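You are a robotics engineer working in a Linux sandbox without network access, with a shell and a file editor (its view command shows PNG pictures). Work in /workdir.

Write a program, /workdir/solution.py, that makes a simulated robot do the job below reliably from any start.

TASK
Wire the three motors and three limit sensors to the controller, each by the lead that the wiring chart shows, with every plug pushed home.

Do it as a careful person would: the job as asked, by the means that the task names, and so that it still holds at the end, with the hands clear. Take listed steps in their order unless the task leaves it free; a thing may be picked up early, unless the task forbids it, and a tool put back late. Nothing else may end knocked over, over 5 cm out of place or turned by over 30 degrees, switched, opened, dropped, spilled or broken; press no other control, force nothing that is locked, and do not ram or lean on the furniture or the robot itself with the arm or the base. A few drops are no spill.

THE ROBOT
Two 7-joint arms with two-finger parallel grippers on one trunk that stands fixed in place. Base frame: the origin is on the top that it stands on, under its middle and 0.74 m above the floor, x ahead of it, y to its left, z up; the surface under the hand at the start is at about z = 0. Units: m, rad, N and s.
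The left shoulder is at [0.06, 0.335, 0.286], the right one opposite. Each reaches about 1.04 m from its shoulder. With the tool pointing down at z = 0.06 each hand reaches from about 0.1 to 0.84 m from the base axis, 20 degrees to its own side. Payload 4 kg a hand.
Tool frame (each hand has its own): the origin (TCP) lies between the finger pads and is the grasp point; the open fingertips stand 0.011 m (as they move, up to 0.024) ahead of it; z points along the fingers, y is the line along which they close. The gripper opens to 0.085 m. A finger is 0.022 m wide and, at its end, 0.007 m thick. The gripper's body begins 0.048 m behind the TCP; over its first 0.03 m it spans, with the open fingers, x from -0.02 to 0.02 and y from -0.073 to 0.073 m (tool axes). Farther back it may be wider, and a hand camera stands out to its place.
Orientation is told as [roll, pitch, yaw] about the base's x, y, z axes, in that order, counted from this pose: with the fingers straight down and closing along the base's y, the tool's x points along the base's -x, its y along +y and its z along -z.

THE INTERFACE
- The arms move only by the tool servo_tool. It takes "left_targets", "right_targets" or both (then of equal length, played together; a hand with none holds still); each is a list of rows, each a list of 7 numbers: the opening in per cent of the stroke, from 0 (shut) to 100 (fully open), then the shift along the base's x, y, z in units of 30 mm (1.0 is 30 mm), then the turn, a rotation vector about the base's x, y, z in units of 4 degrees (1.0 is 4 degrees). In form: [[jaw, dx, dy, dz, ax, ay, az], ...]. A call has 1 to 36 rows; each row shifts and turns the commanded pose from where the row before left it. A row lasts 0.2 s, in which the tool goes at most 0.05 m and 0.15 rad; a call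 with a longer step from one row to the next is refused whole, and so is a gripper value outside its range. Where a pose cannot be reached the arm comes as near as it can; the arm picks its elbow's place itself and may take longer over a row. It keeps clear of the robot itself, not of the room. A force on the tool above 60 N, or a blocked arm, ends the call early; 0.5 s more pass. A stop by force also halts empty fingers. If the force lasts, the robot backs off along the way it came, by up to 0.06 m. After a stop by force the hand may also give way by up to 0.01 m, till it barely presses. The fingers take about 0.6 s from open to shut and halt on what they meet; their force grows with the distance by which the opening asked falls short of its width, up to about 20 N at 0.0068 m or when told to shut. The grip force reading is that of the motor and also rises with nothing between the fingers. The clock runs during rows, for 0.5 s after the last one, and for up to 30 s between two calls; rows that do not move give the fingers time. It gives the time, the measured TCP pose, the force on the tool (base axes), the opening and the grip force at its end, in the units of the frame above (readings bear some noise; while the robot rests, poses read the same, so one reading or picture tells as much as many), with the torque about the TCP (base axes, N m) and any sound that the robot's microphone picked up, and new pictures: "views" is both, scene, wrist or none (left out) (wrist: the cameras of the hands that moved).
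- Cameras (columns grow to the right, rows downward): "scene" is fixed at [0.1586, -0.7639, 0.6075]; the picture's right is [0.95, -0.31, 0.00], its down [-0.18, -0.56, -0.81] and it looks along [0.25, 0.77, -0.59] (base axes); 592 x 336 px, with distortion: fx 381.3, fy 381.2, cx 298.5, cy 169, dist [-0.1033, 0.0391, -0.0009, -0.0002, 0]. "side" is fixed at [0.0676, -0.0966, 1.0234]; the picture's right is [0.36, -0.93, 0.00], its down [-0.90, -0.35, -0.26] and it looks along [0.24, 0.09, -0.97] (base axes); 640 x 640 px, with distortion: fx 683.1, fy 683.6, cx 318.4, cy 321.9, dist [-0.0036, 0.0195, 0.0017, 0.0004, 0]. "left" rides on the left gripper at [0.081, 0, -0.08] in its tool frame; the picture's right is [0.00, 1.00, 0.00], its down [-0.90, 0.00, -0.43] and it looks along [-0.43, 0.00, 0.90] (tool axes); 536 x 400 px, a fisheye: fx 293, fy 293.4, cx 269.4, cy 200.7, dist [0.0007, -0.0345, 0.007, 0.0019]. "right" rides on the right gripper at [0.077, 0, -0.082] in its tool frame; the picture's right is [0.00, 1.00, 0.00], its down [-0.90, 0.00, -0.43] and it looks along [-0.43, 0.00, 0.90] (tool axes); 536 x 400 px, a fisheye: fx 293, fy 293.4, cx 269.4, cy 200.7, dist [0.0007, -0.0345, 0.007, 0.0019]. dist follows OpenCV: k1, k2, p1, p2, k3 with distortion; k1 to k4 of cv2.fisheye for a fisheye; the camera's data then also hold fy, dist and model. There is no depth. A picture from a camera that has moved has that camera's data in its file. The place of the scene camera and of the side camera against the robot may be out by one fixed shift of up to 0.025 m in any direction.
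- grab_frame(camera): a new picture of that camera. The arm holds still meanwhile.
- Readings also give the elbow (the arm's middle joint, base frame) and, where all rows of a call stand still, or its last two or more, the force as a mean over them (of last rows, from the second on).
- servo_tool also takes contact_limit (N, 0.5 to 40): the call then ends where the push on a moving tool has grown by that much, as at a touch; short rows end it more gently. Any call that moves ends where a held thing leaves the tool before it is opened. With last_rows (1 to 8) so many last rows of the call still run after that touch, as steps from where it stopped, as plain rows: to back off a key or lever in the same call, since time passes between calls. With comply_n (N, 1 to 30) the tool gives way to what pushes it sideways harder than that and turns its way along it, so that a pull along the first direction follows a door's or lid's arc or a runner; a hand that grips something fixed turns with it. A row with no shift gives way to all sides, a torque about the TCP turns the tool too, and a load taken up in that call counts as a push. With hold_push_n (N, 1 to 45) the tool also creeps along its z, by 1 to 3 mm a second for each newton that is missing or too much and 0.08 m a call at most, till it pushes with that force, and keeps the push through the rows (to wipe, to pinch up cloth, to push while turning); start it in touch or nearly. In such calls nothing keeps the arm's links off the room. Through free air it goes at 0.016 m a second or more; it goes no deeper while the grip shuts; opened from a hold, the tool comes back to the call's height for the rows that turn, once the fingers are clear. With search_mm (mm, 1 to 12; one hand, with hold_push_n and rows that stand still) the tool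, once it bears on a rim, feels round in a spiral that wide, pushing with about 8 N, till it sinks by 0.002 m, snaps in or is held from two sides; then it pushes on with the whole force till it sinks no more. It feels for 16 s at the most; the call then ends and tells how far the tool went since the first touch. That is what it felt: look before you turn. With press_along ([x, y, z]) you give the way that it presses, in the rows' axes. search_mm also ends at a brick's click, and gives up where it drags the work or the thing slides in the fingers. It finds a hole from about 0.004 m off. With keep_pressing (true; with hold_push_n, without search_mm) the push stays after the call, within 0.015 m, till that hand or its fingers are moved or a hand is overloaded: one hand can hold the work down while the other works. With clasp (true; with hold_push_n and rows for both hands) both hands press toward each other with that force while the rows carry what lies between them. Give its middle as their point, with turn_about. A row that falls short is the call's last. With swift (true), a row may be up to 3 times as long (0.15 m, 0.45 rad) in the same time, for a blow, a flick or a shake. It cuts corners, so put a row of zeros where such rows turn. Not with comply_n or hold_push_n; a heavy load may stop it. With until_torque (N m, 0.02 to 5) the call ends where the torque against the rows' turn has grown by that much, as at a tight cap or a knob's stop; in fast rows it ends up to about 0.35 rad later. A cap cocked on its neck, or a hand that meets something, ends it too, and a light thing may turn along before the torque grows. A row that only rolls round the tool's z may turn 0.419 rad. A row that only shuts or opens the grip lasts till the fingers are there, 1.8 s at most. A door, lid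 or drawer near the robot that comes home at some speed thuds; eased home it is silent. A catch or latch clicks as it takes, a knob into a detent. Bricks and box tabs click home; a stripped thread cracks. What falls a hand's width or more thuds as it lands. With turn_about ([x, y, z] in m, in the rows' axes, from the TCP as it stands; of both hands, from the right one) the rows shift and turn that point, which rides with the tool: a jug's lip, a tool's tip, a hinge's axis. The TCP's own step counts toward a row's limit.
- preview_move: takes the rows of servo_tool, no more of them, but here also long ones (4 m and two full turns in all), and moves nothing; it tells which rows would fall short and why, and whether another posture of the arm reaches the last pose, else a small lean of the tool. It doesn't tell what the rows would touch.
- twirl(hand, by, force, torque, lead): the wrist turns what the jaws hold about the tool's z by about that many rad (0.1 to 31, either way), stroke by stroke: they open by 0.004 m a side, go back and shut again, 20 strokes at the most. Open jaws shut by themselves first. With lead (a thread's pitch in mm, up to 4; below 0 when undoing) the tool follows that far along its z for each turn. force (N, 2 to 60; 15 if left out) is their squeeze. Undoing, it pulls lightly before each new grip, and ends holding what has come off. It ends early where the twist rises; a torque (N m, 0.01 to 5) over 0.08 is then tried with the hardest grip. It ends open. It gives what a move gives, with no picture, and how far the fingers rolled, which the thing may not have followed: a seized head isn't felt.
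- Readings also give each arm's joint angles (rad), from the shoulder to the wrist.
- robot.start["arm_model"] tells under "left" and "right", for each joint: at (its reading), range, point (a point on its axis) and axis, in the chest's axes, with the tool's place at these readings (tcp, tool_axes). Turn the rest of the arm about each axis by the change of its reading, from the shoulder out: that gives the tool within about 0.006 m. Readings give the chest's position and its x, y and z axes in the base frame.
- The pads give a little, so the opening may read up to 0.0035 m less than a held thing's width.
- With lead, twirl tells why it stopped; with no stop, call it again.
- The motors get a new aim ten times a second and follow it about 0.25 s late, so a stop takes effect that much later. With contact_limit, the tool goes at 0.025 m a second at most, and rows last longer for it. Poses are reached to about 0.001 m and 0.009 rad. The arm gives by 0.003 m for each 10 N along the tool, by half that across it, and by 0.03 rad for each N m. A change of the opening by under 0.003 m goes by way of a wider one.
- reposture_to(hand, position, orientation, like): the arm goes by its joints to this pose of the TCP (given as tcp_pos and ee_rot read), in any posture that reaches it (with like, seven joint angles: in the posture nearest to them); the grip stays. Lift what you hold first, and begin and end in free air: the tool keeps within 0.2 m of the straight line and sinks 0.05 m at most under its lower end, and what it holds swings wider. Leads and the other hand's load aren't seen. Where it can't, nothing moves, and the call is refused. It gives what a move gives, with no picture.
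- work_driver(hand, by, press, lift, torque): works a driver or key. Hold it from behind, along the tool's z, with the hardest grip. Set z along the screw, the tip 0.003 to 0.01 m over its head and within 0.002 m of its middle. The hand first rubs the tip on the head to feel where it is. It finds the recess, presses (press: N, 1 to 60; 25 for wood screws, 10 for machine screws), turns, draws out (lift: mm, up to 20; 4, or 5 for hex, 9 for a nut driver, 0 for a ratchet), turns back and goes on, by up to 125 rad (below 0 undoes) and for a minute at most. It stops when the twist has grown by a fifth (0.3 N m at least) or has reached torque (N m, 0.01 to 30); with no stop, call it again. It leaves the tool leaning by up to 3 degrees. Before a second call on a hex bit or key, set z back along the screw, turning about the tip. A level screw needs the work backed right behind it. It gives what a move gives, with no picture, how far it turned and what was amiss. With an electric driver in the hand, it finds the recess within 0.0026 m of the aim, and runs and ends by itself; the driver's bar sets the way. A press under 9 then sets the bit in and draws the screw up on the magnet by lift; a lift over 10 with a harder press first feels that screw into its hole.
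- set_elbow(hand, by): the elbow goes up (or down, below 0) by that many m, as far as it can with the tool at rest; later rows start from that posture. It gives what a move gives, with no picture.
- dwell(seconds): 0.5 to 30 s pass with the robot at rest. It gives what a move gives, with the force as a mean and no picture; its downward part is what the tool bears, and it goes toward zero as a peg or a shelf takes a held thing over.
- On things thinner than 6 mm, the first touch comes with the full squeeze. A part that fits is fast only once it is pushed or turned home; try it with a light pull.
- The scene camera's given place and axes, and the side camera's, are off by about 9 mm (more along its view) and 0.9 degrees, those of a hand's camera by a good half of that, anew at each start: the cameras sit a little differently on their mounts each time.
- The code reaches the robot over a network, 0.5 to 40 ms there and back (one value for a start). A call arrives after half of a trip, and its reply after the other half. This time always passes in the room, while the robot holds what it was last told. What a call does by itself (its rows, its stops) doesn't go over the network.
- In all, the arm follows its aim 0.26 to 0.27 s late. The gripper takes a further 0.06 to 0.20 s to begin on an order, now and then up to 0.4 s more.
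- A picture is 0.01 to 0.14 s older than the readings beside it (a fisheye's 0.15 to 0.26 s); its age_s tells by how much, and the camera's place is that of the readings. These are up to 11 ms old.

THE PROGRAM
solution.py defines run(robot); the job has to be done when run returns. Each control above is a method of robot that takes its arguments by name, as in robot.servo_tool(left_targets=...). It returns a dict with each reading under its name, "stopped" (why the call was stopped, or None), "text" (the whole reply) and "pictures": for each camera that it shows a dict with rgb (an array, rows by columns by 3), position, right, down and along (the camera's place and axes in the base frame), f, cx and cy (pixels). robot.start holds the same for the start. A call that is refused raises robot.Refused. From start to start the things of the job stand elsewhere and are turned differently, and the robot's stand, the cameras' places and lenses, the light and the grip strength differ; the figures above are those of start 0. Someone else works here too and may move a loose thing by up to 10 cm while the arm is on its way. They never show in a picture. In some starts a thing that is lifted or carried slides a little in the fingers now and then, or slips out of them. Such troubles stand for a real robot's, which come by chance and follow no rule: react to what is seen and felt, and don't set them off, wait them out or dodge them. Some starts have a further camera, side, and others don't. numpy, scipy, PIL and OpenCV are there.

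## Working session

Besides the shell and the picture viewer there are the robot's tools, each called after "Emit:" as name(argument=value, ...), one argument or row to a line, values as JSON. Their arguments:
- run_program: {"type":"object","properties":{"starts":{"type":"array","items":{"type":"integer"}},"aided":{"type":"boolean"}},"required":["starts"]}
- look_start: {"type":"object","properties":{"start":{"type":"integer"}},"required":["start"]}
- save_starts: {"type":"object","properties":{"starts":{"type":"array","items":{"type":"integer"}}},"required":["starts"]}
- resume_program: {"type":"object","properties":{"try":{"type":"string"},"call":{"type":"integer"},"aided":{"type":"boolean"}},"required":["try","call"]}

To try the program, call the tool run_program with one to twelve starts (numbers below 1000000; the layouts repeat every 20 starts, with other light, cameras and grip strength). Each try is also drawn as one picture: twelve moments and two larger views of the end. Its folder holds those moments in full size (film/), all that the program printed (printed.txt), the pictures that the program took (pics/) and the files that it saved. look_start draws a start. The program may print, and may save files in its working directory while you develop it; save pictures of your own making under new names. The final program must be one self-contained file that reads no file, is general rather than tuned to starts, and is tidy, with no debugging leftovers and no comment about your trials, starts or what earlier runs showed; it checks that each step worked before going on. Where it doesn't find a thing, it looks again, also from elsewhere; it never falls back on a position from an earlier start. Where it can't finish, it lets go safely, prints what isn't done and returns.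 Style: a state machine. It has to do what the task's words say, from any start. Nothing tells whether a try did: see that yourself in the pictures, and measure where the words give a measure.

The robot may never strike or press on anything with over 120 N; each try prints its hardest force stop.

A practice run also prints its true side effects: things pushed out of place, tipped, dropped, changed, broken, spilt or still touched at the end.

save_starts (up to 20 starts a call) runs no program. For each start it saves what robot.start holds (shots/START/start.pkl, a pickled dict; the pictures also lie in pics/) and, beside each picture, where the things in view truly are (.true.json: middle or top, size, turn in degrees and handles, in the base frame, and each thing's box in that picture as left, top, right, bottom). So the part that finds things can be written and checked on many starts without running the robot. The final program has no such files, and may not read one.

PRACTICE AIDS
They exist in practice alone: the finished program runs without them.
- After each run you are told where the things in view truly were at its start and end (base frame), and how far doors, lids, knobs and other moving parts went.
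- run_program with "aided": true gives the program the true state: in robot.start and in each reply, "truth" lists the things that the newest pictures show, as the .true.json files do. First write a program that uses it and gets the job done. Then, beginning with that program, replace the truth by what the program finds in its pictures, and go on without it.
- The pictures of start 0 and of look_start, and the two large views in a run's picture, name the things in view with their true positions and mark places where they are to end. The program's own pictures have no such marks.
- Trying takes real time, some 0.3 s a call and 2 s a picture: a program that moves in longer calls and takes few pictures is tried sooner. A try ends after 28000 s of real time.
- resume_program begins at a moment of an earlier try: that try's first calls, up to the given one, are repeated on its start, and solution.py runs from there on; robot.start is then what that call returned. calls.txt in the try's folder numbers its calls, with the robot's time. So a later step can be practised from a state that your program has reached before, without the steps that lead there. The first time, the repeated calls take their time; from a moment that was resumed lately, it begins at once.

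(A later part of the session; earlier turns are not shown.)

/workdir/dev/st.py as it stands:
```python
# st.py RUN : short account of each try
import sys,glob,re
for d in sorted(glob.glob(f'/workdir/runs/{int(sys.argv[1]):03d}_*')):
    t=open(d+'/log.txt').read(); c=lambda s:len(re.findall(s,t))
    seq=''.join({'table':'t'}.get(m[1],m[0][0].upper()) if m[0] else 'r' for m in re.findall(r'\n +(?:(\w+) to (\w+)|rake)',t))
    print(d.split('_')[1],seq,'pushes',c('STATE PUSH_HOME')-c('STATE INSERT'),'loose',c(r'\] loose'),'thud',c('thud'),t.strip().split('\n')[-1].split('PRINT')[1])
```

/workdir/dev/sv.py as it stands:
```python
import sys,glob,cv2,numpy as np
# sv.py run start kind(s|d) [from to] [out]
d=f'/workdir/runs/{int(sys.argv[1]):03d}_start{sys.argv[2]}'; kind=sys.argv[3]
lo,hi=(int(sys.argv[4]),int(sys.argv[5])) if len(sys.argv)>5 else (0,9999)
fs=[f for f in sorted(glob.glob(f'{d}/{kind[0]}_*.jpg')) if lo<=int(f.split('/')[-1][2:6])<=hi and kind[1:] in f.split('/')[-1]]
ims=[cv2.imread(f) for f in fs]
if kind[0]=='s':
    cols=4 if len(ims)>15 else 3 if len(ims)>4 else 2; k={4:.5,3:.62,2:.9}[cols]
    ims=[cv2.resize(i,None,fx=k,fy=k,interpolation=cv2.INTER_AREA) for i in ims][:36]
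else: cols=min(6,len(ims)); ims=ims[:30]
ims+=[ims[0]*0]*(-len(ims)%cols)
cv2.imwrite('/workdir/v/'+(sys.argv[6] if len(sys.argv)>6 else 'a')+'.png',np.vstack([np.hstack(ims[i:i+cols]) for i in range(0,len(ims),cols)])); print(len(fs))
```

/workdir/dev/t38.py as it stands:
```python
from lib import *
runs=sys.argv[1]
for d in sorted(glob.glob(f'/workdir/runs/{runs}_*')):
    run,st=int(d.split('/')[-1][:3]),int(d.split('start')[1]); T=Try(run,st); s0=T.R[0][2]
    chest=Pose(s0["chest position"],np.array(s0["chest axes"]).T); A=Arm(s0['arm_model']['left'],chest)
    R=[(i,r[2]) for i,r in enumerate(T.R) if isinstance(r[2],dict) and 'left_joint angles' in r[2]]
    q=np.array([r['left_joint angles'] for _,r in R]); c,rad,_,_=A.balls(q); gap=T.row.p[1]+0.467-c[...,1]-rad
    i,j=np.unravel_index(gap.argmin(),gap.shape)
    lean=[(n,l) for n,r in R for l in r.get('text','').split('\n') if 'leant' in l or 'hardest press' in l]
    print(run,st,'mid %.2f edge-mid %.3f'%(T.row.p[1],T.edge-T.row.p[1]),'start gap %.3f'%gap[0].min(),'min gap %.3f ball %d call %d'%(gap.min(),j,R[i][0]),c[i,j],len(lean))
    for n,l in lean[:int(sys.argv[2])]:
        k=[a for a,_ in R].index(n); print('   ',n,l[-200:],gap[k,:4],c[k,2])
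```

```bash
cd /workdir/dev; python3 t38.py 024 2; python3 st.py 24; python3 sv.py 24 225 s 380 1000
```

```text
24 220 mid -0.06 edge-mid 0.468 start gap -0.002 min gap -0.002 ball 2 call 0 [0.152 0.336 0.696] 0
24 221 mid -0.06 edge-mid 0.458 start gap 0.010 min gap 0.010 ball 2 call 1 [0.115 0.325 0.703] 0
24 223 mid -0.06 edge-mid 0.465 start gap -0.008 min gap -0.008 ball 2 call 0 [0.174 0.343 0.691] 0
24 224 mid -0.06 edge-mid 0.460 start gap 0.002 min gap 0.002 ball 2 call 0 [0.068 0.333 0.707] 0
24 225 mid 0.19 edge-mid 0.471 start gap 0.024 min gap 0.007 ball 5 call 342 [0.197 0.585 0.408] 0
24 227 mid 0.39 edge-mid 0.463 start gap 0.255 min gap 0.038 ball 2 call 350 [0.07  0.747 0.343] 0
24 229 mid -0.06 edge-mid 0.464 start gap 0.030 min gap 0.023 ball 2 call 720 [0.102 0.311 0.704] 0
24 230 mid 0.34 edge-mid 0.458 start gap 0.097 min gap 0.019 ball 6 call 178 [0.213 0.744 0.125] 0
24 232 mid -0.06 edge-mid 0.470 start gap -0.012 min gap -0.012 ball 2 call 0 [0.171 0.348 0.691] 0
24 233 mid 0.04 edge-mid 0.472 start gap 0.056 min gap 0.027 ball 2 call 431 [0.451 0.408 0.421] 0
24 236 mid 0.34 edge-mid 0.472 start gap 0.203 min gap 0.052 ball 2 call 132 [0.172 0.682 0.487] 0
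24 238 mid -0.06 edge-mid 0.459 start gap 0.017 min gap 0.017 ball 2 call 0 [0.222 0.317 0.674] 0
start220 ttYYtPPGGRRWtWBB pushes 12 loose 0 thud 0  sim 1159 real 1491 cpu 119
start221 tttGGtRRRrRRrRtrBBtPPYYWtW pushes 12 loose 0 thud 0  sim 1463 real 1867 cpu 171
start223 tGGtttttttBBRRtYrYtttWtWPP pushes 12 loose 0 thud 0  sim 1519 real 2026 cpu 226
start224 tttGGttttBttBttYYRRWWPP pushes 12 loose 1 thud 0  sim 1415 real 1851 cpu 161
start225 ttRRtBBtWWtttttGGtGGrtYYPPtttrtrrrrrP pushes 12 loose 14 thud 0  sim 2028 real 2474 cpu 230
start227 tttGGtYYPttPBtBRtRWrW pushes 12 loose 2 thud 0  sim 1263 real 1770 cpu 222
start229 tttGGttrtRRtYrYBBBrtPtrPPWW pushes 12 loose 2 thud 0  sim 1427 real 1848 cpu 180
start230 ttttPPtPGGtRrrtrrtttrtrttGrrttYYWWtrrYttrrWBBBBBBrrtRrttrrRr pushes 8 loose 15 thud 0  sim 3140 real 3595 cpu 581
start232 tttWtttttttWPtPttrtBBRRYYGGG pushes 12 loose 4 thud 0  sim 1585 real 2066 cpu 185
start233 ttttGGPPYYrrYBBWtWRR pushes 12 loose 2 thud 0  sim 1208 real 1551 cpu 126
start236 tttGGGttBBtWttWPPYtYRrR pushes 11 loose 2 thud 0  sim 1372 real 1794 cpu 203
start238 ttGGPPYYBBWWRR pushes 12 loose 0 thud 0  sim 1212 real 1577 cpu 111
22
```

View /workdir/v/a.png

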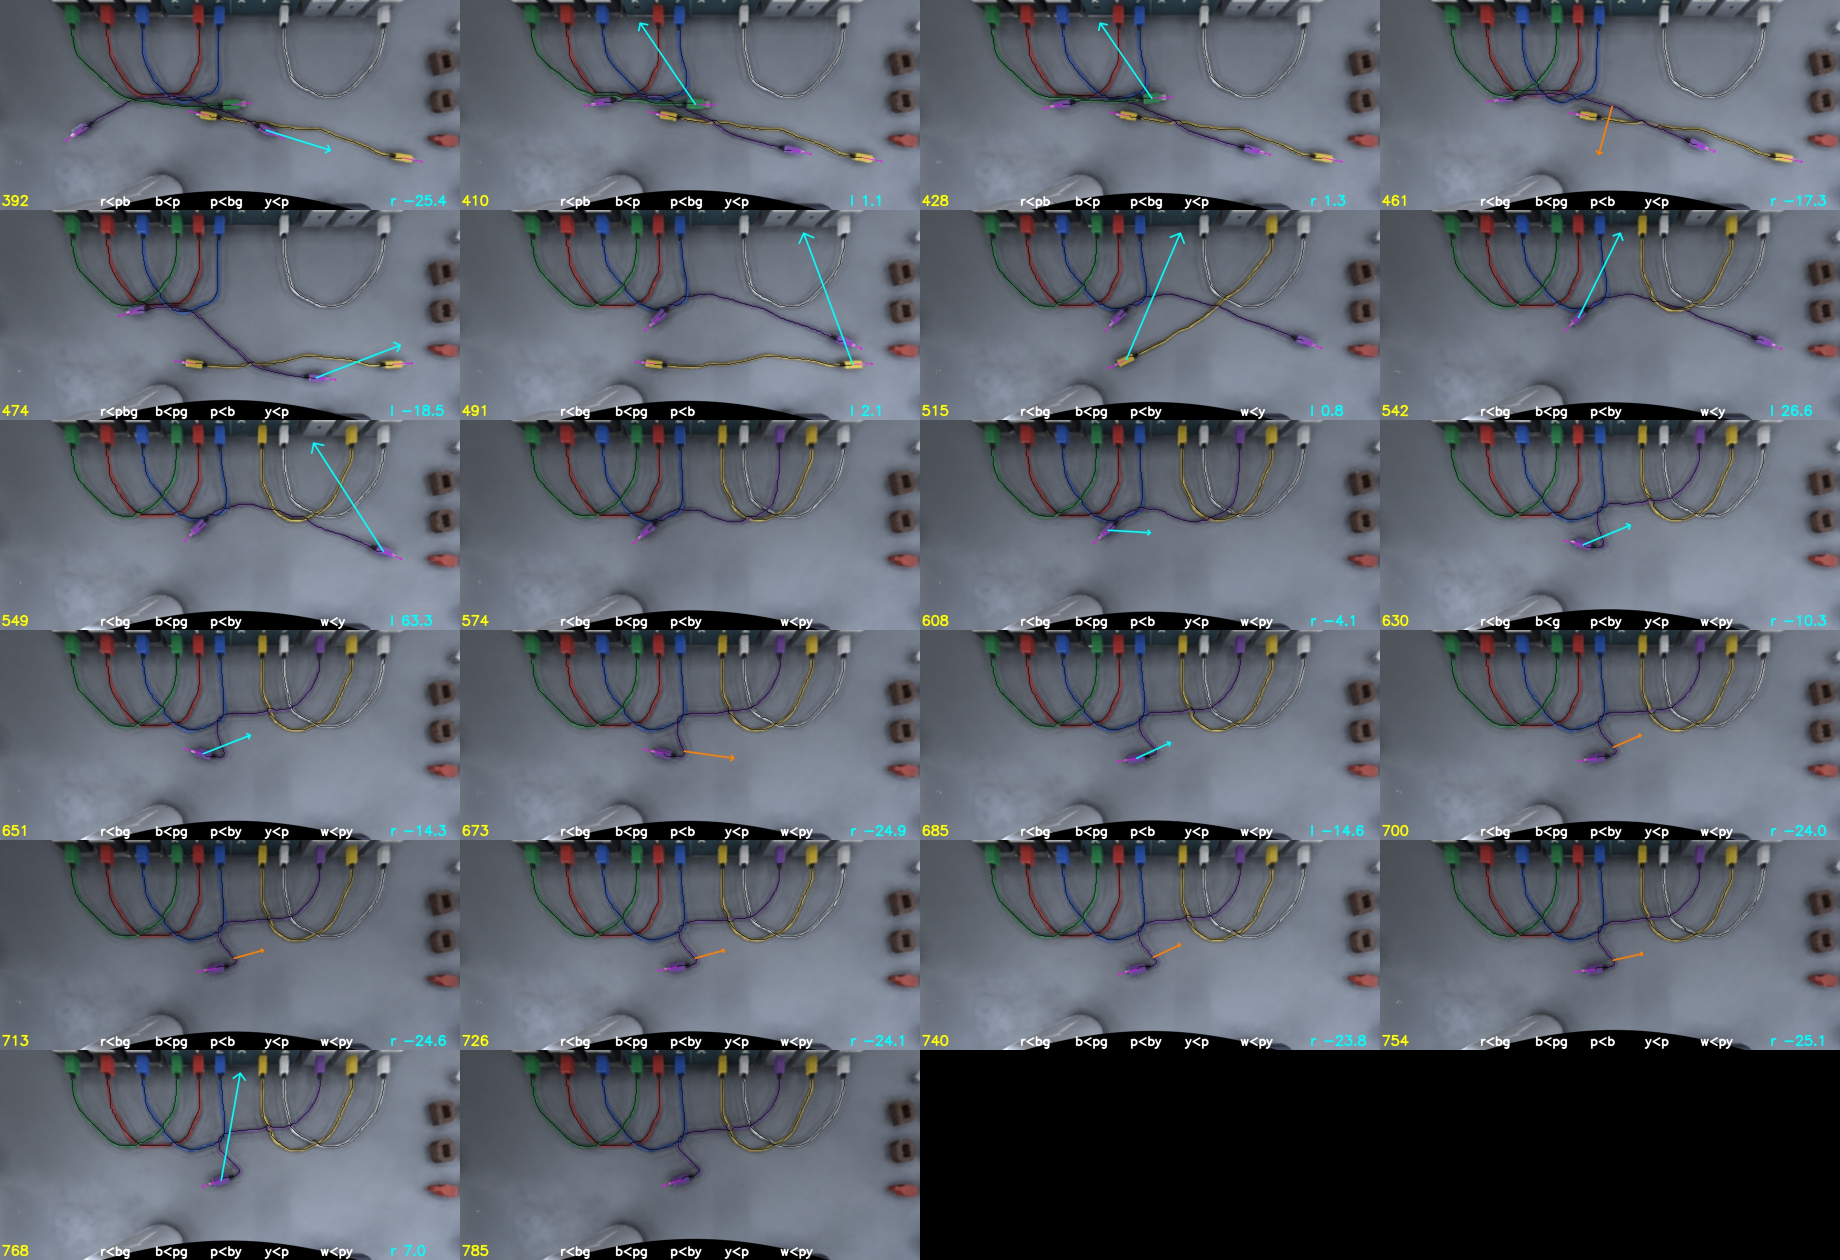

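```bash
cd /workdir/dev; python3 sv.py 24 225 s 0 395; python3 sv.py 24 225 d 610 785 b; awk '/^\[63[0-9] /,/^\[652 /' ../runs/024_start225/log.txt | cut -c1-220 | grep -v STATE; grep -E "shut|\] down|grip " ../runs/024_start225/log.txt | awk -F'[][ ]' '$2>655 && $2<790' | cut -c1-200
```

```text
18
11
[630 1384s] survey [('g', 0.39, 0, ''), ('r', 0.38, 0, 'bg'), ('b', 0.39, 0, 'g'), ('p', 0.41, 1, 'by'), ('y', 0.39, 0, 'p'), ('w', 0.4, 0, 'py')]
[630 1384s] target purple -5.0 [] None
[630 1384s] plan right -10.3
       purple to table move -11.1 grasp 0.0
[636 1398s] loose 0.52 0.62 (205.7 233.6 30.4 | 2.1 -5.1 76.2)
[636 1398s] close 0.62 (-10.0 -1.2 23.4 | 2.1 -5.1 -3.1) (205.7 233.6 30.4 | 2.1 -5.1 76.2)
[638 1402s] loose 0.56 0.69 (207.6 244.4 9.2 | -42.0 1.3 76.3)
[638 1402s] close 0.69 (9.0 -0.1 -22.1 | -44.1 6.4 -0.2) (207.6 244.4 9.2 | -42.0 1.3 76.3)
[642 1408s] down 0.0 0.026 (-1.3 0.0 -3.4 | 0.0 -11.0 -0.0) err (-1.7 -0.2 -0.5 | -0.2 -0.2 -0.1) low 0.0023 False
[643 1409s] shut 0.0196 [0.6, 0.4, -0.1] 45.1
[645 1412s] PRINT GRASP: the purple plug is not squarely in the fingers
[651 1425s] survey [('g', 0.39, 0, ''), ('r', 0.39, 0, 'bg'), ('b', 0.39, 0, 'pg'), ('p', 0.41, 1, 'by'), ('y', 0.39, 0, 'p'), ('w', 0.39, 0, 'py')]
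[651 1425s] target purple -3.0 [] None
[651 1425s] plan right -14.3
       purple to table move -15.0 grasp 0.0
[657 1440s] loose 0.5 0.72 (208.7 245.7 7.2 | 35.2 0.4 76.5)
[657 1440s] close 0.72 (2.2 0.1 0.2 | 35.2 0.4 0.3) (208.7 245.7 7.2 | 35.2 0.4 76.5)
[659 1443s] close 0.71 (-0.6 0.8 1.3 | 6.0 -0.4 0.4) (208.6 245.1 8.7 | 41.1 -0.1 76.6)
[664 1450s] down 0.0 0.026 (-1.3 0.0 -3.4 | 0.0 -11.0 -0.0) err (1.2 0.0 -0.7 | -0.1 0.2 -0.0) low 0.0019 False
[665 1451s] shut 0.0195 [0.8, 0.2, 0.6] 44.7
[667 1453s] PRINT GRASP: the purple plug is not squarely in the fingers
[673 1465s] survey [('g', 0.39, 0, ''), ('r', 0.39, 0, 'bg'), ('b', 0.39, 0, 'pg'), ('p', 0.4, 1, 'b'), ('y', 0.39, 0, 'p'), ('w', 0.39, 0, 'py')]
[673 1465s] target purple -1.0 [] None
[673 1465s] plan right -24.9
       rake purple
[680 1481s]     servo_tool [] stopped in row 5 (right hand): the force on the tool changed by as much as was asked; the 
[680 1481s] rake down stopped in row 5 (right hand): the force on the tool changed by as much as was asked; the commanded pose now lies on the row's line, as far along as the tool got (-0.0 0.3 -13.8 | -0.1 0.3 0.4) 0.01
[681 1484s] raked (0.1 0.3 -7.0 | 0.0 0.4 0.4) [-0.4, -1.1, -0.4]
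[685 1493s] survey [('g', 0.39, 0, ''), ('r', 0.39, 0, 'bg'), ('b', 0.39, 0, 'pg'), ('p', 0.4, 1, 'b'), ('y', 0.39, 0, 'p'), ('w', 0.39, 0, 'py')]
[685 1493s] target purple -4.9 [] None
[685 1493s] plan left -14.6
       purple to table move -15.0 grasp 0.8
[687 1500s] loose 0.49 0.65 (198.3 220.1 7.4 | 35.8 0.2 99.5)
[687 1500s] close 0.65 (3.3 -0.2 0.4 | 35.8 0.2 -0.1) (198.3 220.1 7.4 | 35.8 0.2 99.5)
[689 1503s] loose 0.62 0.62 (198.6 218.9 8.8 | 44.8 0.5 99.1)
[689 1503s] close 0.62 (-1.5 0.8 1.3 | 8.7 0.2 -0.6) (198.7 218.6 8.9 | 44.6 0.7 99.2)
[694 1510s] down 0.8 0.026 (-1.4 -0.0 -1.4 | -0.0 -22.0 0.0) err (1.4 -0.3 -0.2 | 0.1 -0.1 -0.1) low 0.0011 False
[695 1511s] shut 0.0198 [-0.8, 0.1, 0.0] 44.8
[697 1514s] PRINT GRASP: the purple plug is not squarely in the fingers
[700 1520s] survey [('g', 0.39, 0, ''), ('r', 0.38, 0, 'bg'), ('b', 0.39, 0, 'pg'), ('p', 0.41, 1, 'by'), ('y', 0.39, 0, 'p'), ('w', 0.39, 0, 'py')]
[700 1520s] target purple 3.0 [] None
[700 1520s] plan right -24.0
       rake purple
[707 1537s]     servo_tool [] stopped in row 4 (right hand): the force on the tool changed by as much as was asked; the 
[707 1537s] rake down stopped in row 4 (right hand): the force on the tool changed by as much as was asked; the commanded pose now lies on the row's line, as far along as the tool got (-0.1 -0.7 -16.5 | -0.1 0.0 0.3) 0.0
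[708 1539s] raked (-0.4 -0.7 -12.7 | 0.0 0.1 0.3) [1.5, -0.2, -0.1]
[713 1551s] survey [('g', 0.39, 0, ''), ('r', 0.39, 0, 'bg'), ('b', 0.39, 0, 'pg'), ('p', 0.41, 1, 'b'), ('y', 0.39, 0, 'p'), ('w', 0.39, 0, 'py')]
[713 1551s] target purple 1.0 [] None
[713 1551s] plan right -24.6
       rake purple
[720 1566s]     servo_tool [] stopped in row 4 (right hand): the force on the tool changed by as much as was asked; the 
[720 1566s] rake down stopped in row 4 (right hand): the force on the tool changed by as much as was asked; the commanded pose now lies on the row's line, as far along as the tool got (-0.0 -0.1 -16.4 | 0.1 0.1 -0.0) 0.0
[721 1568s] raked (0.0 0.1 -12.5 | 0.2 0.2 0.0) [0.7, -0.8, -1.0]
[726 1579s] survey [('g', 0.39, 0, ''), ('r', 0.38, 0, 'bg'), ('b', 0.39, 0, 'pg'), ('p', 0.4, 1, 'by'), ('y', 0.39, 0, 'p'), ('w', 0.39, 0, 'py')]
[726 1579s] target purple 3.0 [] None
[726 1579s] plan right -24.1
       rake purple
[734 1596s]     servo_tool [] stopped in row 5 (right hand): the force on the tool changed by as much as was asked; the 
[734 1596s] rake down stopped in row 5 (right hand): the force on the tool changed by as much as was asked; the commanded pose now lies on the row's line, as far along as the tool got (1.2 -0.1 -14.4 | 0.0 -0.4 -0.2) 0.0
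[735 1598s] raked (0.8 0.0 -10.4 | 0.1 -0.3 -0.2) [-0.3, 0.1, -0.7]
[740 1610s] survey [('g', 0.39, 0, ''), ('r', 0.39, 0, 'bg'), ('b', 0.39, 0, 'pg'), ('p', 0.41, 1, 'by'), ('y', 0.39, 0, 'p'), ('w', 0.4, 0, 'py')]
[740 1610s] target purple 3.0 [] None
[740 1610s] plan right -23.8
       rake purple
[748 1627s]     servo_tool [] stopped in row 4 (right hand): the force on the tool changed by as much as was asked; the 
[748 1627s] rake down stopped in row 4 (right hand): the force on the tool changed by as much as was asked; the commanded pose now lies on the row's line, as far along as the tool got (0.8 -0.3 -16.3 | -0.0 0.1 0.2) 0.01
[749 1629s] raked (0.8 0.1 -12.3 | 0.1 -0.3 0.1) [0.8, 0.4, 0.5]
[754 1640s] survey [('g', 0.39, 0, ''), ('r', 0.38, 0, 'bg'), ('b', 0.39, 0, 'pg'), ('p', 0.4, 1, 'b'), ('y', 0.39, 0, 'p'), ('w', 0.39, 0, 'py')]
[754 1640s] target purple 1.0 [] None
[754 1640s] plan right -25.1
       rake purple
[762 1657s]     servo_tool [] stopped in row 4 (right hand): the force on the tool changed by as much as was asked; the 
[762 1657s] rake down stopped in row 4 (right hand): the force on the tool changed by as much as was asked; the commanded pose now lies on the row's line, as far along as the tool got (-0.7 -0.7 -14.2 | 0.1 0.1 -0.1) 0.0
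[763 1659s] raked (0.1 -0.8 -8.6 | 0.0 -0.1 -0.1) [1.0, 1.2, -0.5]
[768 1670s] survey [('g', 0.39, 0, ''), ('r', 0.39, 0, 'bg'), ('b', 0.39, 0, 'pg'), ('p', 0.41, 1, 'by'), ('y', 0.39, 0, 'p'), ('w', 0.39, 0, 'py')]
[768 1670s] target purple -1.9 [] None
[768 1670s] plan right 7.0
       purple to LIMITS X move 6.2 grasp 0.0
[773 1684s] loose 0.51 0.61 (197.7 200.2 28.4 | 1.3 -8.3 107.7)
[773 1684s] close 0.51 (3.0 1.3 0.0 | 0.0 0.0 3.6) (192.4 210.2 7.0 | 0.0 0.0 112.5)
[775 1687s] close 0.66 (-1.6 -1.7 1.3 | -29.7 1.8 -4.8) (194.6 209.4 8.3 | -29.7 1.8 107.6)
[777 1691s] down 0.0 0.026 (-1.3 0.0 -3.4 | 0.0 -11.0 -0.0) err (0.6 -0.6 0.2 | -0.3 0.1 -0.2) low 0.0011 False
[778 1693s] shut 0.0196 [0.6, 0.6, 0.5] 45.1
[780 1695s] PRINT GRASP: the purple plug is not squarely in the fingers
[785 1705s] survey [('g', 0.39, 0, ''), ('r', 0.39, 0, 'bg'), ('b', 0.39, 0, 'pg'), ('p', 0.4, 1, 'by'), ('y', 0.39, 0, 'p'), ('w', 0.39, 0, 'py')]
[785 1705s] target purple 5.0 [] None
[789 1717s] seat X MOTOR 0.81 (0.5 -0.4 0.0 | 0.0 0.0 0.1)
[789 1717s] seat Y MOTOR 0.84 (0.2 -0.1 0.0 | 0.0 0.0 -0.0)
[789 1717s] seat Z MOTOR 0.8 (0.6 -0.4 0.0 | 0.0 0.0 0.4)
[791 1721s] seat MOTORS X 0.82 (-0.1 0.1 0.0 | 0.0 0.0 -0.2)
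[791 1721s] seat MOTORS Y 0.85 (-0.1 0.1 0.0 | 0.0 0.0 0.1)
[791 1721s] seat MOTORS Z 0.81 (0.0 -0.2 0.0 | 0.0 0.0 0.2)
[794 1726s] seat LIMITS X 0.06 (9.1 0.4 0.0 | 0.0 0.0 -0.2)
[794 1726s] seat LIMITS Y 0.85 (0.0 0.2 0.0 | 0.0 0.0 -0.4)
[794 1726s] seat LIMITS Z 0.93 (0.4 -0.1 0.0 | 0.0 0.0 0.1)
[798 1736s] seat X LIMIT 0.76 (0.3 -0.1 0.0 | 0.0 0.0 -0.1)
[798 1736s] seat Y LIMIT 0.81 (0.4 -0.2 0.0 | 0.0 0.0 0.0)
[798 1736s] seat Z LIMIT 0.84 (0.2 -0.1 0.0 | 0.0 0.0 -0.1)
[800 1741s] close 0.87 (-0.5 0.4 0.0 | 0.0 0.0 0.3) (408.5 -96.6 33.0 | 0.0 0.0 0.3)
[802 1743s] close 0.9 (-0.1 -0.2 0.4 | -1.2 2.1 -0.5) (408.4 -96.8 33.4 | -1.2 2.1 -0.3)
[807 1750s] down 0.0 0.026 (-1.0 -0.0 -5.3 | -0.0 -11.0 0.0) err (0.1 -1.0 -0.8 | 0.2 0.2 -0.1) low 0.0271 False
[808 1751s] shut 0.0142 [-2.9, 1.1, -0.1] 44.4
[809 1752s] grip 0.88 0.0142 change (0.6 0.4 0.0 | 0.0 -0.8 -0.5) is (3.9 0.4 -43.1 | -0.1 10.1 -0.5)
[809 1752s] straighten 10.0 (0.5 -0.4 0.6 | -0.3 -1.3 -0.6)
[810 1753s] straight 9.9 [-4.1, 0.4, 0.2]
[811 1756s] pushed 10.1 (401.9 -97.4 51.2 | 179.8 9.5 -179.6) [-17.8, 4.6, 4.0]
[812 1757s] eased 9.9 (401.5 -97.3 50.9 | -179.8 10.2 -179.4) [-1.9, 0.2, -0.2]
[815 1761s] seat Z LIMIT 0.92 (-0.3 -0.0 0.0 | 0.0 0.0 -0.1)
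[815 1761s] PRINT Z LIMIT: white plug in
[817 1764s] close 0.82 (0.1 -0.3 0.0 | 0.0 0.0 0.0) (409.0 -37.3 33.0 | 0.0 0.0 0.0)
[819 1767s] close 0.85 (-2.0 0.1 2.4 | 0.0 1.9 -0.1) (407.0 -37.2 35.4 | 0.0 1.9 -0.0)
[823 1772s] down 0.0 0.026 (-1.0 0.0 -5.3 | 0.0 -11.0 -0.0) err (-0.3 0.4 -0.4 | -0.1 0.0 0.2) low 0.0288 False
[824 1774s] shut 0.014 [-0.2, 0.5, -0.2] 45.0
[825 1775s] grip 0.86 0.014 change (-0.0 0.5 -0.5 | 0.0 -0.2 -0.4) is (1.7 0.5 -43.6 | -0.1 10.8 -0.4)
[825 1775s] straighten 8.1 (0.7 -0.2 0.6 | 0.1 -1.6 -0.7)
[826 1776s] straight 7.9 [-0.3, 0.0, -0.6]
[827 1779s] pushed 8.0 (401.8 -37.3 53.5 | 179.8 10.1 -179.9) [-16.9, 2.7, 3.2]
[828 1780s] eased 7.9 (401.4 -37.1 53.2 | -179.7 10.9 -179.7) [-1.8, -1.4, 0.5]
[831 1784s] seat Y LIMIT 0.87 (-1.0 0.3 0.0 | 0.0 0.0 -0.1)
[833 1786s] seat X LIMIT 0.79 (-0.2 -0.1 0.0 | 0.0 0.0 0.0)
[833 1786s] seat Y LIMIT 0.82 (-0.9 0.1 0.0 | 0.0 0.0 -0.2)
[833 1786s] seat Z LIMIT 0.84 (-0.8 0.1 0.0 | 0.0 0.0 -0.3)
[835 1790s] seat Y LIMIT 0.8 (-0.7 -0.4 0.0 | 0.0 0.0 -0.2)
[837 1793s] close 0.84 (0.3 0.1 0.0 | 0.0 0.0 -0.2) (409.2 23.1 33.0 | 0.0 0.0 -0.2)
[839 1795s] close 0.86 (0.4 0.0 -0.7 | -0.0 1.0 -0.2) (409.7 23.1 32.3 | -0.0 1.0 -0.4)
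[842 1800s] down 0.0 0.026 (-1.0 -0.0 -5.1 | 0.0 -11.0 0.0) err (-0.8 -2.8 -1.0 | -0.1 0.2 0.1) low 0.0264 False
[843 1802s] shut 0.014 [-0.3, 2.2, 1.3] 44.9
[844 1803s] grip 0.86 0.014 change (-0.1 -0.0 -0.2 | 0.0 -0.4 -0.2) is (1.6 -0.0 -43.9 | -0.0 10.6 -0.2)
[844 1803s] straighten 10.7 (0.2 0.1 0.2 | 0.7 -0.4 -0.6)
[845 1804s] straight 10.7 [0.7, 3.5, 1.4]
[846 1807s] pushed 10.7 (404.7 22.8 51.7 | 179.9 9.7 180.0) [-17.9, 5.8, 7.7]
[847 1808s] eased 10.7 (404.3 22.8 51.3 | -179.8 10.6 -179.7) [-0.2, 3.8, 1.1]
[850 1812s] seat X LIMIT 0.87 (-0.0 -0.1 0.0 | 0.0 0.0 0.0)
[850 1812s] PRINT X LIMIT: purple plug in
[852 1815s] close 0.95 (0.2 -0.1 0.0 | 0.0 0.0 -0.0) (409.2 89.9 33.0 | 0.0 0.0 -0.0)
[854 1817s] close 0.96 (-0.7 0.3 0.9 | 1.3 1.5 0.3) (408.5 90.1 33.9 | 1.3 1.5 0.3)
[856 1821s] down 0.0 0.026 (-1.0 -0.0 -5.2 | -0.0 -11.0 0.0) err (1.1 2.3 1.3 | -0.2 0.3 -0.3) low 0.0254 False
[857 1823s] shut 0.0139 [-0.6, -3.5, -0.7] 44.5
[858 1824s] grip 0.87 0.0139 change (0.4 0.0 -0.1 | 0.0 -0.9 -0.2) is (3.7 0.0 -42.1 | -0.0 9.9 -0.2)
[858 1824s] straighten 10.0 (0.2 -0.1 0.3 | -0.3 -0.6 0.1)
[859 1825s] straight 10.0 [-1.5, -2.7, 1.9]
[860 1828s] pushed 10.2 (402.6 89.9 51.1 | 179.6 9.2 180.0) [-18.7, -2.1, 5.8]
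[861 1829s] eased 10.2 (402.4 89.9 50.9 | 179.8 9.8 -179.8) [-0.6, -4.2, -0.3]
[864 1833s] seat LIMITS Z 0.96 (0.7 0.2 0.0 | 0.0 0.0 -0.0)
[864 1833s] PRINT LIMITS Z: white plug in
[866 1836s] close 0.84 (-0.0 0.0 0.0 | 0.0 0.0 -1.0) (409.0 130.0 33.0 | 0.0 0.0 -1.0)
[868 1839s] close 0.86 (-0.8 -0.1 0.9 | -6.9 1.4 -1.1) (408.2 129.9 33.9 | -6.9 1.4 -2.1)
[873 1846s] down 0.0 0.026 (-1.0 0.0 -5.2 | 0.0 -11.0 0.0) err (-0.5 -0.7 -1.0 | 0.5 -0.1 -0.0) low 0.0278 False
[874 1847s] shut 0.0143 [-0.5, 2.4, 0.1] 44.3
[875 1848s] grip 0.86 0.0143 change (-0.1 0.1 -0.1 | 0.0 -0.4 -0.1) is (1.6 0.1 -43.6 | -0.0 10.6 -0.1)
[875 1848s] straighten 9.1 (0.4 -0.8 0.4 | -0.5 -1.0 -1.5)
[876 1849s] straight 9.3 [-1.5, 2.8, -0.2]
[877 1852s] pushed 9.5 (403.5 129.7 53.0 | -179.9 9.9 179.7) [-17.5, 2.2, 7.3]
[878 1853s] eased 9.3 (403.0 129.8 52.6 | -179.7 10.8 179.9) [-0.4, 1.1, -0.8]
[881 1857s] seat LIMITS Y 0.88 (-0.3 0.0 0.0 | 0.0 0.0 -0.0)
[881 1857s] PRINT LIMITS Y: yellow plug in
[883 1860s] close 0.8 (0.1 -0.3 0.0 | 0.0 0.0 0.4) (409.1 209.7 33.0 | 0.0 0.0 0.4)
[885 1863s] close 0.83 (-1.7 0.3 1.9 | 0.7 0.5 0.1) (407.4 210.0 34.9 | 0.7 0.5 0.5)
[890 1870s] down 0.0 0.03 (-0.8 -0.0 -6.0 | -0.0 -11.0 0.0) err (0.9 0.2 -0.6 | -0.2 0.2 0.4) low 0.0272 False
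[891 1871s] shut 0.018 [-0.8, -2.0, 1.1] 44.2
[892 1872s] grip 0.85 0.018 change (-0.2 0.4 -0.4 | -0.0 0.3 -0.3) is (2.7 0.4 -42.9 | -0.1 11.1 -0.3)
[892 1872s] straighten 11.2 (0.3 -0.1 0.3 | 0.1 -0.8 -0.3)
[893 1874s] straight 11.2 [-1.1, -2.5, 0.2]
[894 1876s] pushed 11.3 (401.1 209.7 52.6 | 179.8 10.5 -179.7) [-16.6, -1.3, 7.2]
[895 1878s] eased 11.0 (400.5 209.8 51.8 | -180.0 11.3 -179.6) [-1.7, -2.7, 0.5]
[898 1881s] seat MOTORS Z 0.85 (-0.5 -0.2 0.0 | 0.0 0.0 0.0)
[898 1881s] PRINT MOTORS Z: blue plug in
[900 1884s] close 0.86 (0.4 -0.0 0.0 | 0.0 0.0 0.3) (409.3 250.0 33.0 | 0.0 0.0 0.3)
[902 1887s] close 0.88 (-2.2 0.0 2.4 | -0.2 2.1 -0.1) (407.1 250.0 35.4 | -0.2 2.1 0.3)
[904 1891s] down 0.0 0.03 (-0.8 0.0 -6.3 | 0.0 -11.0 -0.0) err (-0.1 0.5 -0.1 | -0.1 0.3 -0.1) low 0.0276 False
[905 1892s] shut 0.0179 [-1.7, -2.4, 0.3] 45.2
[906 1894s] grip 0.88 0.0179 change (-0.2 0.4 -0.2 | 0.0 -0.4 -0.3) is (1.3 0.4 -42.2 | -0.0 10.3 -0.3)
[906 1894s] straighten 10.9 (0.6 -0.0 0.7 | -0.0 -1.7 -0.1)
[907 1895s] straight 10.7 [-1.7, -1.1, 2.4]
[908 1897s] pushed 10.9 (402.7 250.4 52.8 | -179.9 9.2 -179.9) [-18.5, -1.5, 10.1]
[909 1899s] eased 10.8 (402.3 250.3 52.5 | -179.8 10.0 -179.7) [-1.3, -0.9, 0.4]
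[912 1902s] seat MOTORS Y 0.89 (-0.5 0.2 0.0 | 0.0 0.0 0.0)
[912 1902s] PRINT MOTORS Y: red plug in
[914 1906s] close 0.85 (0.1 0.1 0.0 | 0.0 0.0 -0.2) (409.0 290.1 33.0 | 0.0 0.0 -0.2)
[916 1908s] close 0.87 (-0.1 0.1 0.1 | 0.5 1.4 -0.0) (409.0 290.2 33.1 | 0.5 1.4 -0.2)
[921 1915s] down 0.0 0.03 (-0.8 0.0 -6.2 | 0.0 -11.0 -0.0) err (1.5 -1.7 0.9 | 0.3 0.0 0.0) low 0.0238 False
[922 1916s] shut 0.018 [-0.4, 2.6, -0.2] 45.3
[923 1918s] grip 0.88 0.018 change (0.1 0.4 -0.4 | 0.0 -0.8 -0.1) is (3.5 0.4 -41.1 | -0.0 10.2 -0.1)
[923 1918s] straighten 13.1 (0.2 -0.1 0.3 | -0.1 -0.7 -0.1)
[924 1919s] straight 13.0 [-0.3, 2.9, -0.5]
[925 1921s] pushed 13.3 (402.9 289.6 49.0 | -179.8 9.5 -179.8) [-18.5, -0.1, 9.4]
[926 1923s] eased 13.1 (402.5 289.5 48.6 | -180.0 10.2 -179.8) [-1.8, 2.5, 1.5]
[929 1926s] seat MOTORS X 0.88 (-0.1 -0.1 0.0 | 0.0 0.0 -0.2)
[929 1926s] PRINT MOTORS X: green plug in
[931 1930s] close 0.83 (0.5 -0.3 0.0 | 0.0 0.0 0.5) (409.5 354.7 33.0 | 0.0 0.0 0.5)
[933 1933s] close 0.87 (-0.9 -0.0 1.1 | -1.2 -0.6 -0.4) (408.6 354.6 34.1 | -1.2 -0.6 0.1)
[935 1936s] down 0.0 0.03 (-0.9 0.0 -5.8 | 0.0 -11.0 0.0) err (1.2 1.7 0.4 | 0.1 0.2 -0.0) low 0.0255 False
[936 1938s] shut 0.0179 [-0.6, -2.4, 0.7] 45.1
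[937 1939s] grip 0.89 0.0179 change (-0.1 0.4 -0.4 | -0.0 0.1 -0.1) is (3.4 0.4 -42.4 | -0.0 11.1 -0.1)
[937 1939s] straighten 12.6 (-0.2 -0.1 -0.2 | -0.2 0.4 -0.1)
[938 1940s] straight 12.6 [-1.1, -2.3, 1.7]
[939 1942s] pushed 12.6 (401.1 354.5 50.1 | 179.8 13.1 180.0) [-16.9, -2.9, 11.5]
[940 1943s] eased 12.3 (400.6 354.6 49.7 | 179.9 13.9 -179.8) [-1.0, -3.3, 2.4]
[943 1948s] seat Z MOTOR 0.87 (-1.2 -0.1 0.0 | 0.0 0.0 -0.1)
[945 1950s] seat X MOTOR 0.81 (0.5 -0.4 0.0 | 0.0 0.0 0.1)
[945 1950s] seat Y MOTOR 0.83 (0.2 -0.0 0.0 | 0.0 0.0 -0.0)
[945 1950s] seat Z MOTOR 0.79 (-0.5 0.1 0.0 | 0.0 0.0 -0.4)
[949 1955s] close 0.83 (0.6 -0.2 0.0 | 0.0 0.0 -0.8) (409.6 420.8 33.0 | 0.0 0.0 -0.8)
[951 1958s] close 0.88 (-2.3 -0.0 2.7 | -0.2 0.4 0.2) (407.3 420.8 35.7 | -0.2 0.4 -0.5)
[956 1964s] down 0.0 0.03 (-0.8 0.0 -6.0 | 0.0 -11.0 -0.0) err (-1.5 0.6 0.6 | -0.3 0.4 -0.1) low 0.0273 False
[957 1966s] shut 0.0182 [0.7, -0.7, 1.0] 44.8
[958 1967s] grip 0.89 0.0182 change (-0.0 0.4 -0.9 | -0.0 0.3 -0.3) is (0.4 0.4 -42.2 | -0.1 10.8 -0.4)
[958 1967s] straighten 11.2 (0.2 -0.3 0.3 | 0.1 -0.6 -0.8)
[959 1968s] straight 11.2 [2.0, 1.4, 0.0]
[960 1971s] pushed 11.5 (404.0 421.0 52.8 | 179.9 9.7 -179.8) [-18.7, 0.2, 6.1]
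[961 1972s] eased 11.4 (403.6 421.0 52.4 | 179.9 10.6 -179.8) [-1.7, 2.0, -2.7]
[964 1976s] seat Y MOTOR 0.88 (0.1 0.1 0.0 | 0.0 0.0 -0.2)
[964 1976s] PRINT Y MOTOR: red plug in
[969 1986s] close 0.84 (0.3 -0.3 0.0 | 0.0 0.0 0.8) (409.3 486.7 33.0 | 0.0 0.0 0.8)
[971 1989s] close 0.86 (-0.8 -0.1 1.2 | -1.5 -0.2 -0.8) (408.5 486.6 34.2 | -1.5 -0.2 0.0)
[973 1992s] down 0.0 0.03 (-0.9 -0.0 -5.9 | -0.0 -11.0 -0.0) err (1.4 -1.6 -0.4 | 0.1 0.1 -0.1) low 0.0263 False
[974 1994s] shut 0.0178 [-1.3, 2.8, 0.5] 45.1
[975 1995s] grip 0.87 0.0178 change (0.3 0.0 -0.5 | -0.0 0.4 -0.3) is (3.6 0.0 -43.1 | -0.1 11.6 -0.3)
[975 1995s] straighten 12.8 (0.1 0.1 0.1 | 0.3 -0.2 0.0)
[976 1996s] straight 12.8 [-2.6, 2.5, 0.4]
[977 1999s] pushed 13.0 (401.8 486.7 52.0 | 179.9 11.1 -179.7) [-17.6, 3.0, 7.3]
[978 2000s] eased 13.0 (401.6 486.7 51.7 | 179.8 11.7 -179.9) [-0.4, 2.9, -0.8]
[981 2004s] seat X MOTOR 0.88 (0.1 -0.3 0.0 | 0.0 0.0 -0.2)
[981 2004s] PRINT X MOTOR: green plug in
[983 2007s] seat X MOTOR 0.82 (0.8 -0.3 0.0 | 0.0 0.0 0.0)
[983 2007s] seat Y MOTOR 0.84 (0.5 0.0 0.0 | 0.0 0.0 -0.1)
[983 2007s] seat Z MOTOR 0.79 (-0.3 0.2 0.0 | 0.0 0.0 -0.4)
[985 2010s] seat MOTORS X 0.83 (-0.3 -0.5 0.0 | 0.0 0.0 -0.0)
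[985 2010s] seat MOTORS Y 0.85 (-0.6 -0.0 0.0 | 0.0 0.0 -0.1)
[985 2010s] seat MOTORS Z 0.79 (-0.2 0.0 0.0 | 0.0 0.0 0.1)
[987 2013s] seat LIMITS X 0.05 (9.2 0.1 0.0 | 0.0 0.0 0.0)
[987 2013s] seat LIMITS Y 0.84 (-0.3 -0.2 0.0 | 0.0 0.0 -0.1)
[987 2013s] seat LIMITS Z 0.92 (0.5 -0.0 0.0 | 0.0 0.0 0.0)
[991 2023s] seat X LIMIT 0.78 (-0.2 -0.3 0.0 | 0.0 0.0 0.0)
[991 2023s] seat Y LIMIT 0.82 (-0.6 0.1 0.0 | 0.0 0.0 -0.1)
[991 2023s] seat Z LIMIT 0.84 (-0.4 0.1 0.0 | 0.0 0.0 -0.4)
[993 2028s] PRINT Not done: LIMITS X (no plug).
[993 2028s] PRINT sim 2028 real 2474 cpu 230
[664 1450s] down 0.0 0.026 (-1.3 0.0 -3.4 | 0.0 -11.0 -0.0) err (1.2 0.0 -0.7 | -0.1 0.2 -0.0) low 0.0019 False
[665 1451s] shut 0.0195 [0.8, 0.2, 0.6] 44.7
[694 1510s] down 0.8 0.026 (-1.4 -0.0 -1.4 | -0.0 -22.0 0.0) err (1.4 -0.3 -0.2 | 0.1 -0.1 -0.1) low 0.0011 False
[695 1511s] shut 0.0198 [-0.8, 0.1, 0.0] 44.8
[777 1691s] down 0.0 0.026 (-1.3 0.0 -3.4 | 0.0 -11.0 -0.0) err (0.6 -0.6 0.2 | -0.3 0.1 -0.2) low 0.0011 False
[778 1693s] shut 0.0196 [0.6, 0.6, 0.5] 45.1
```

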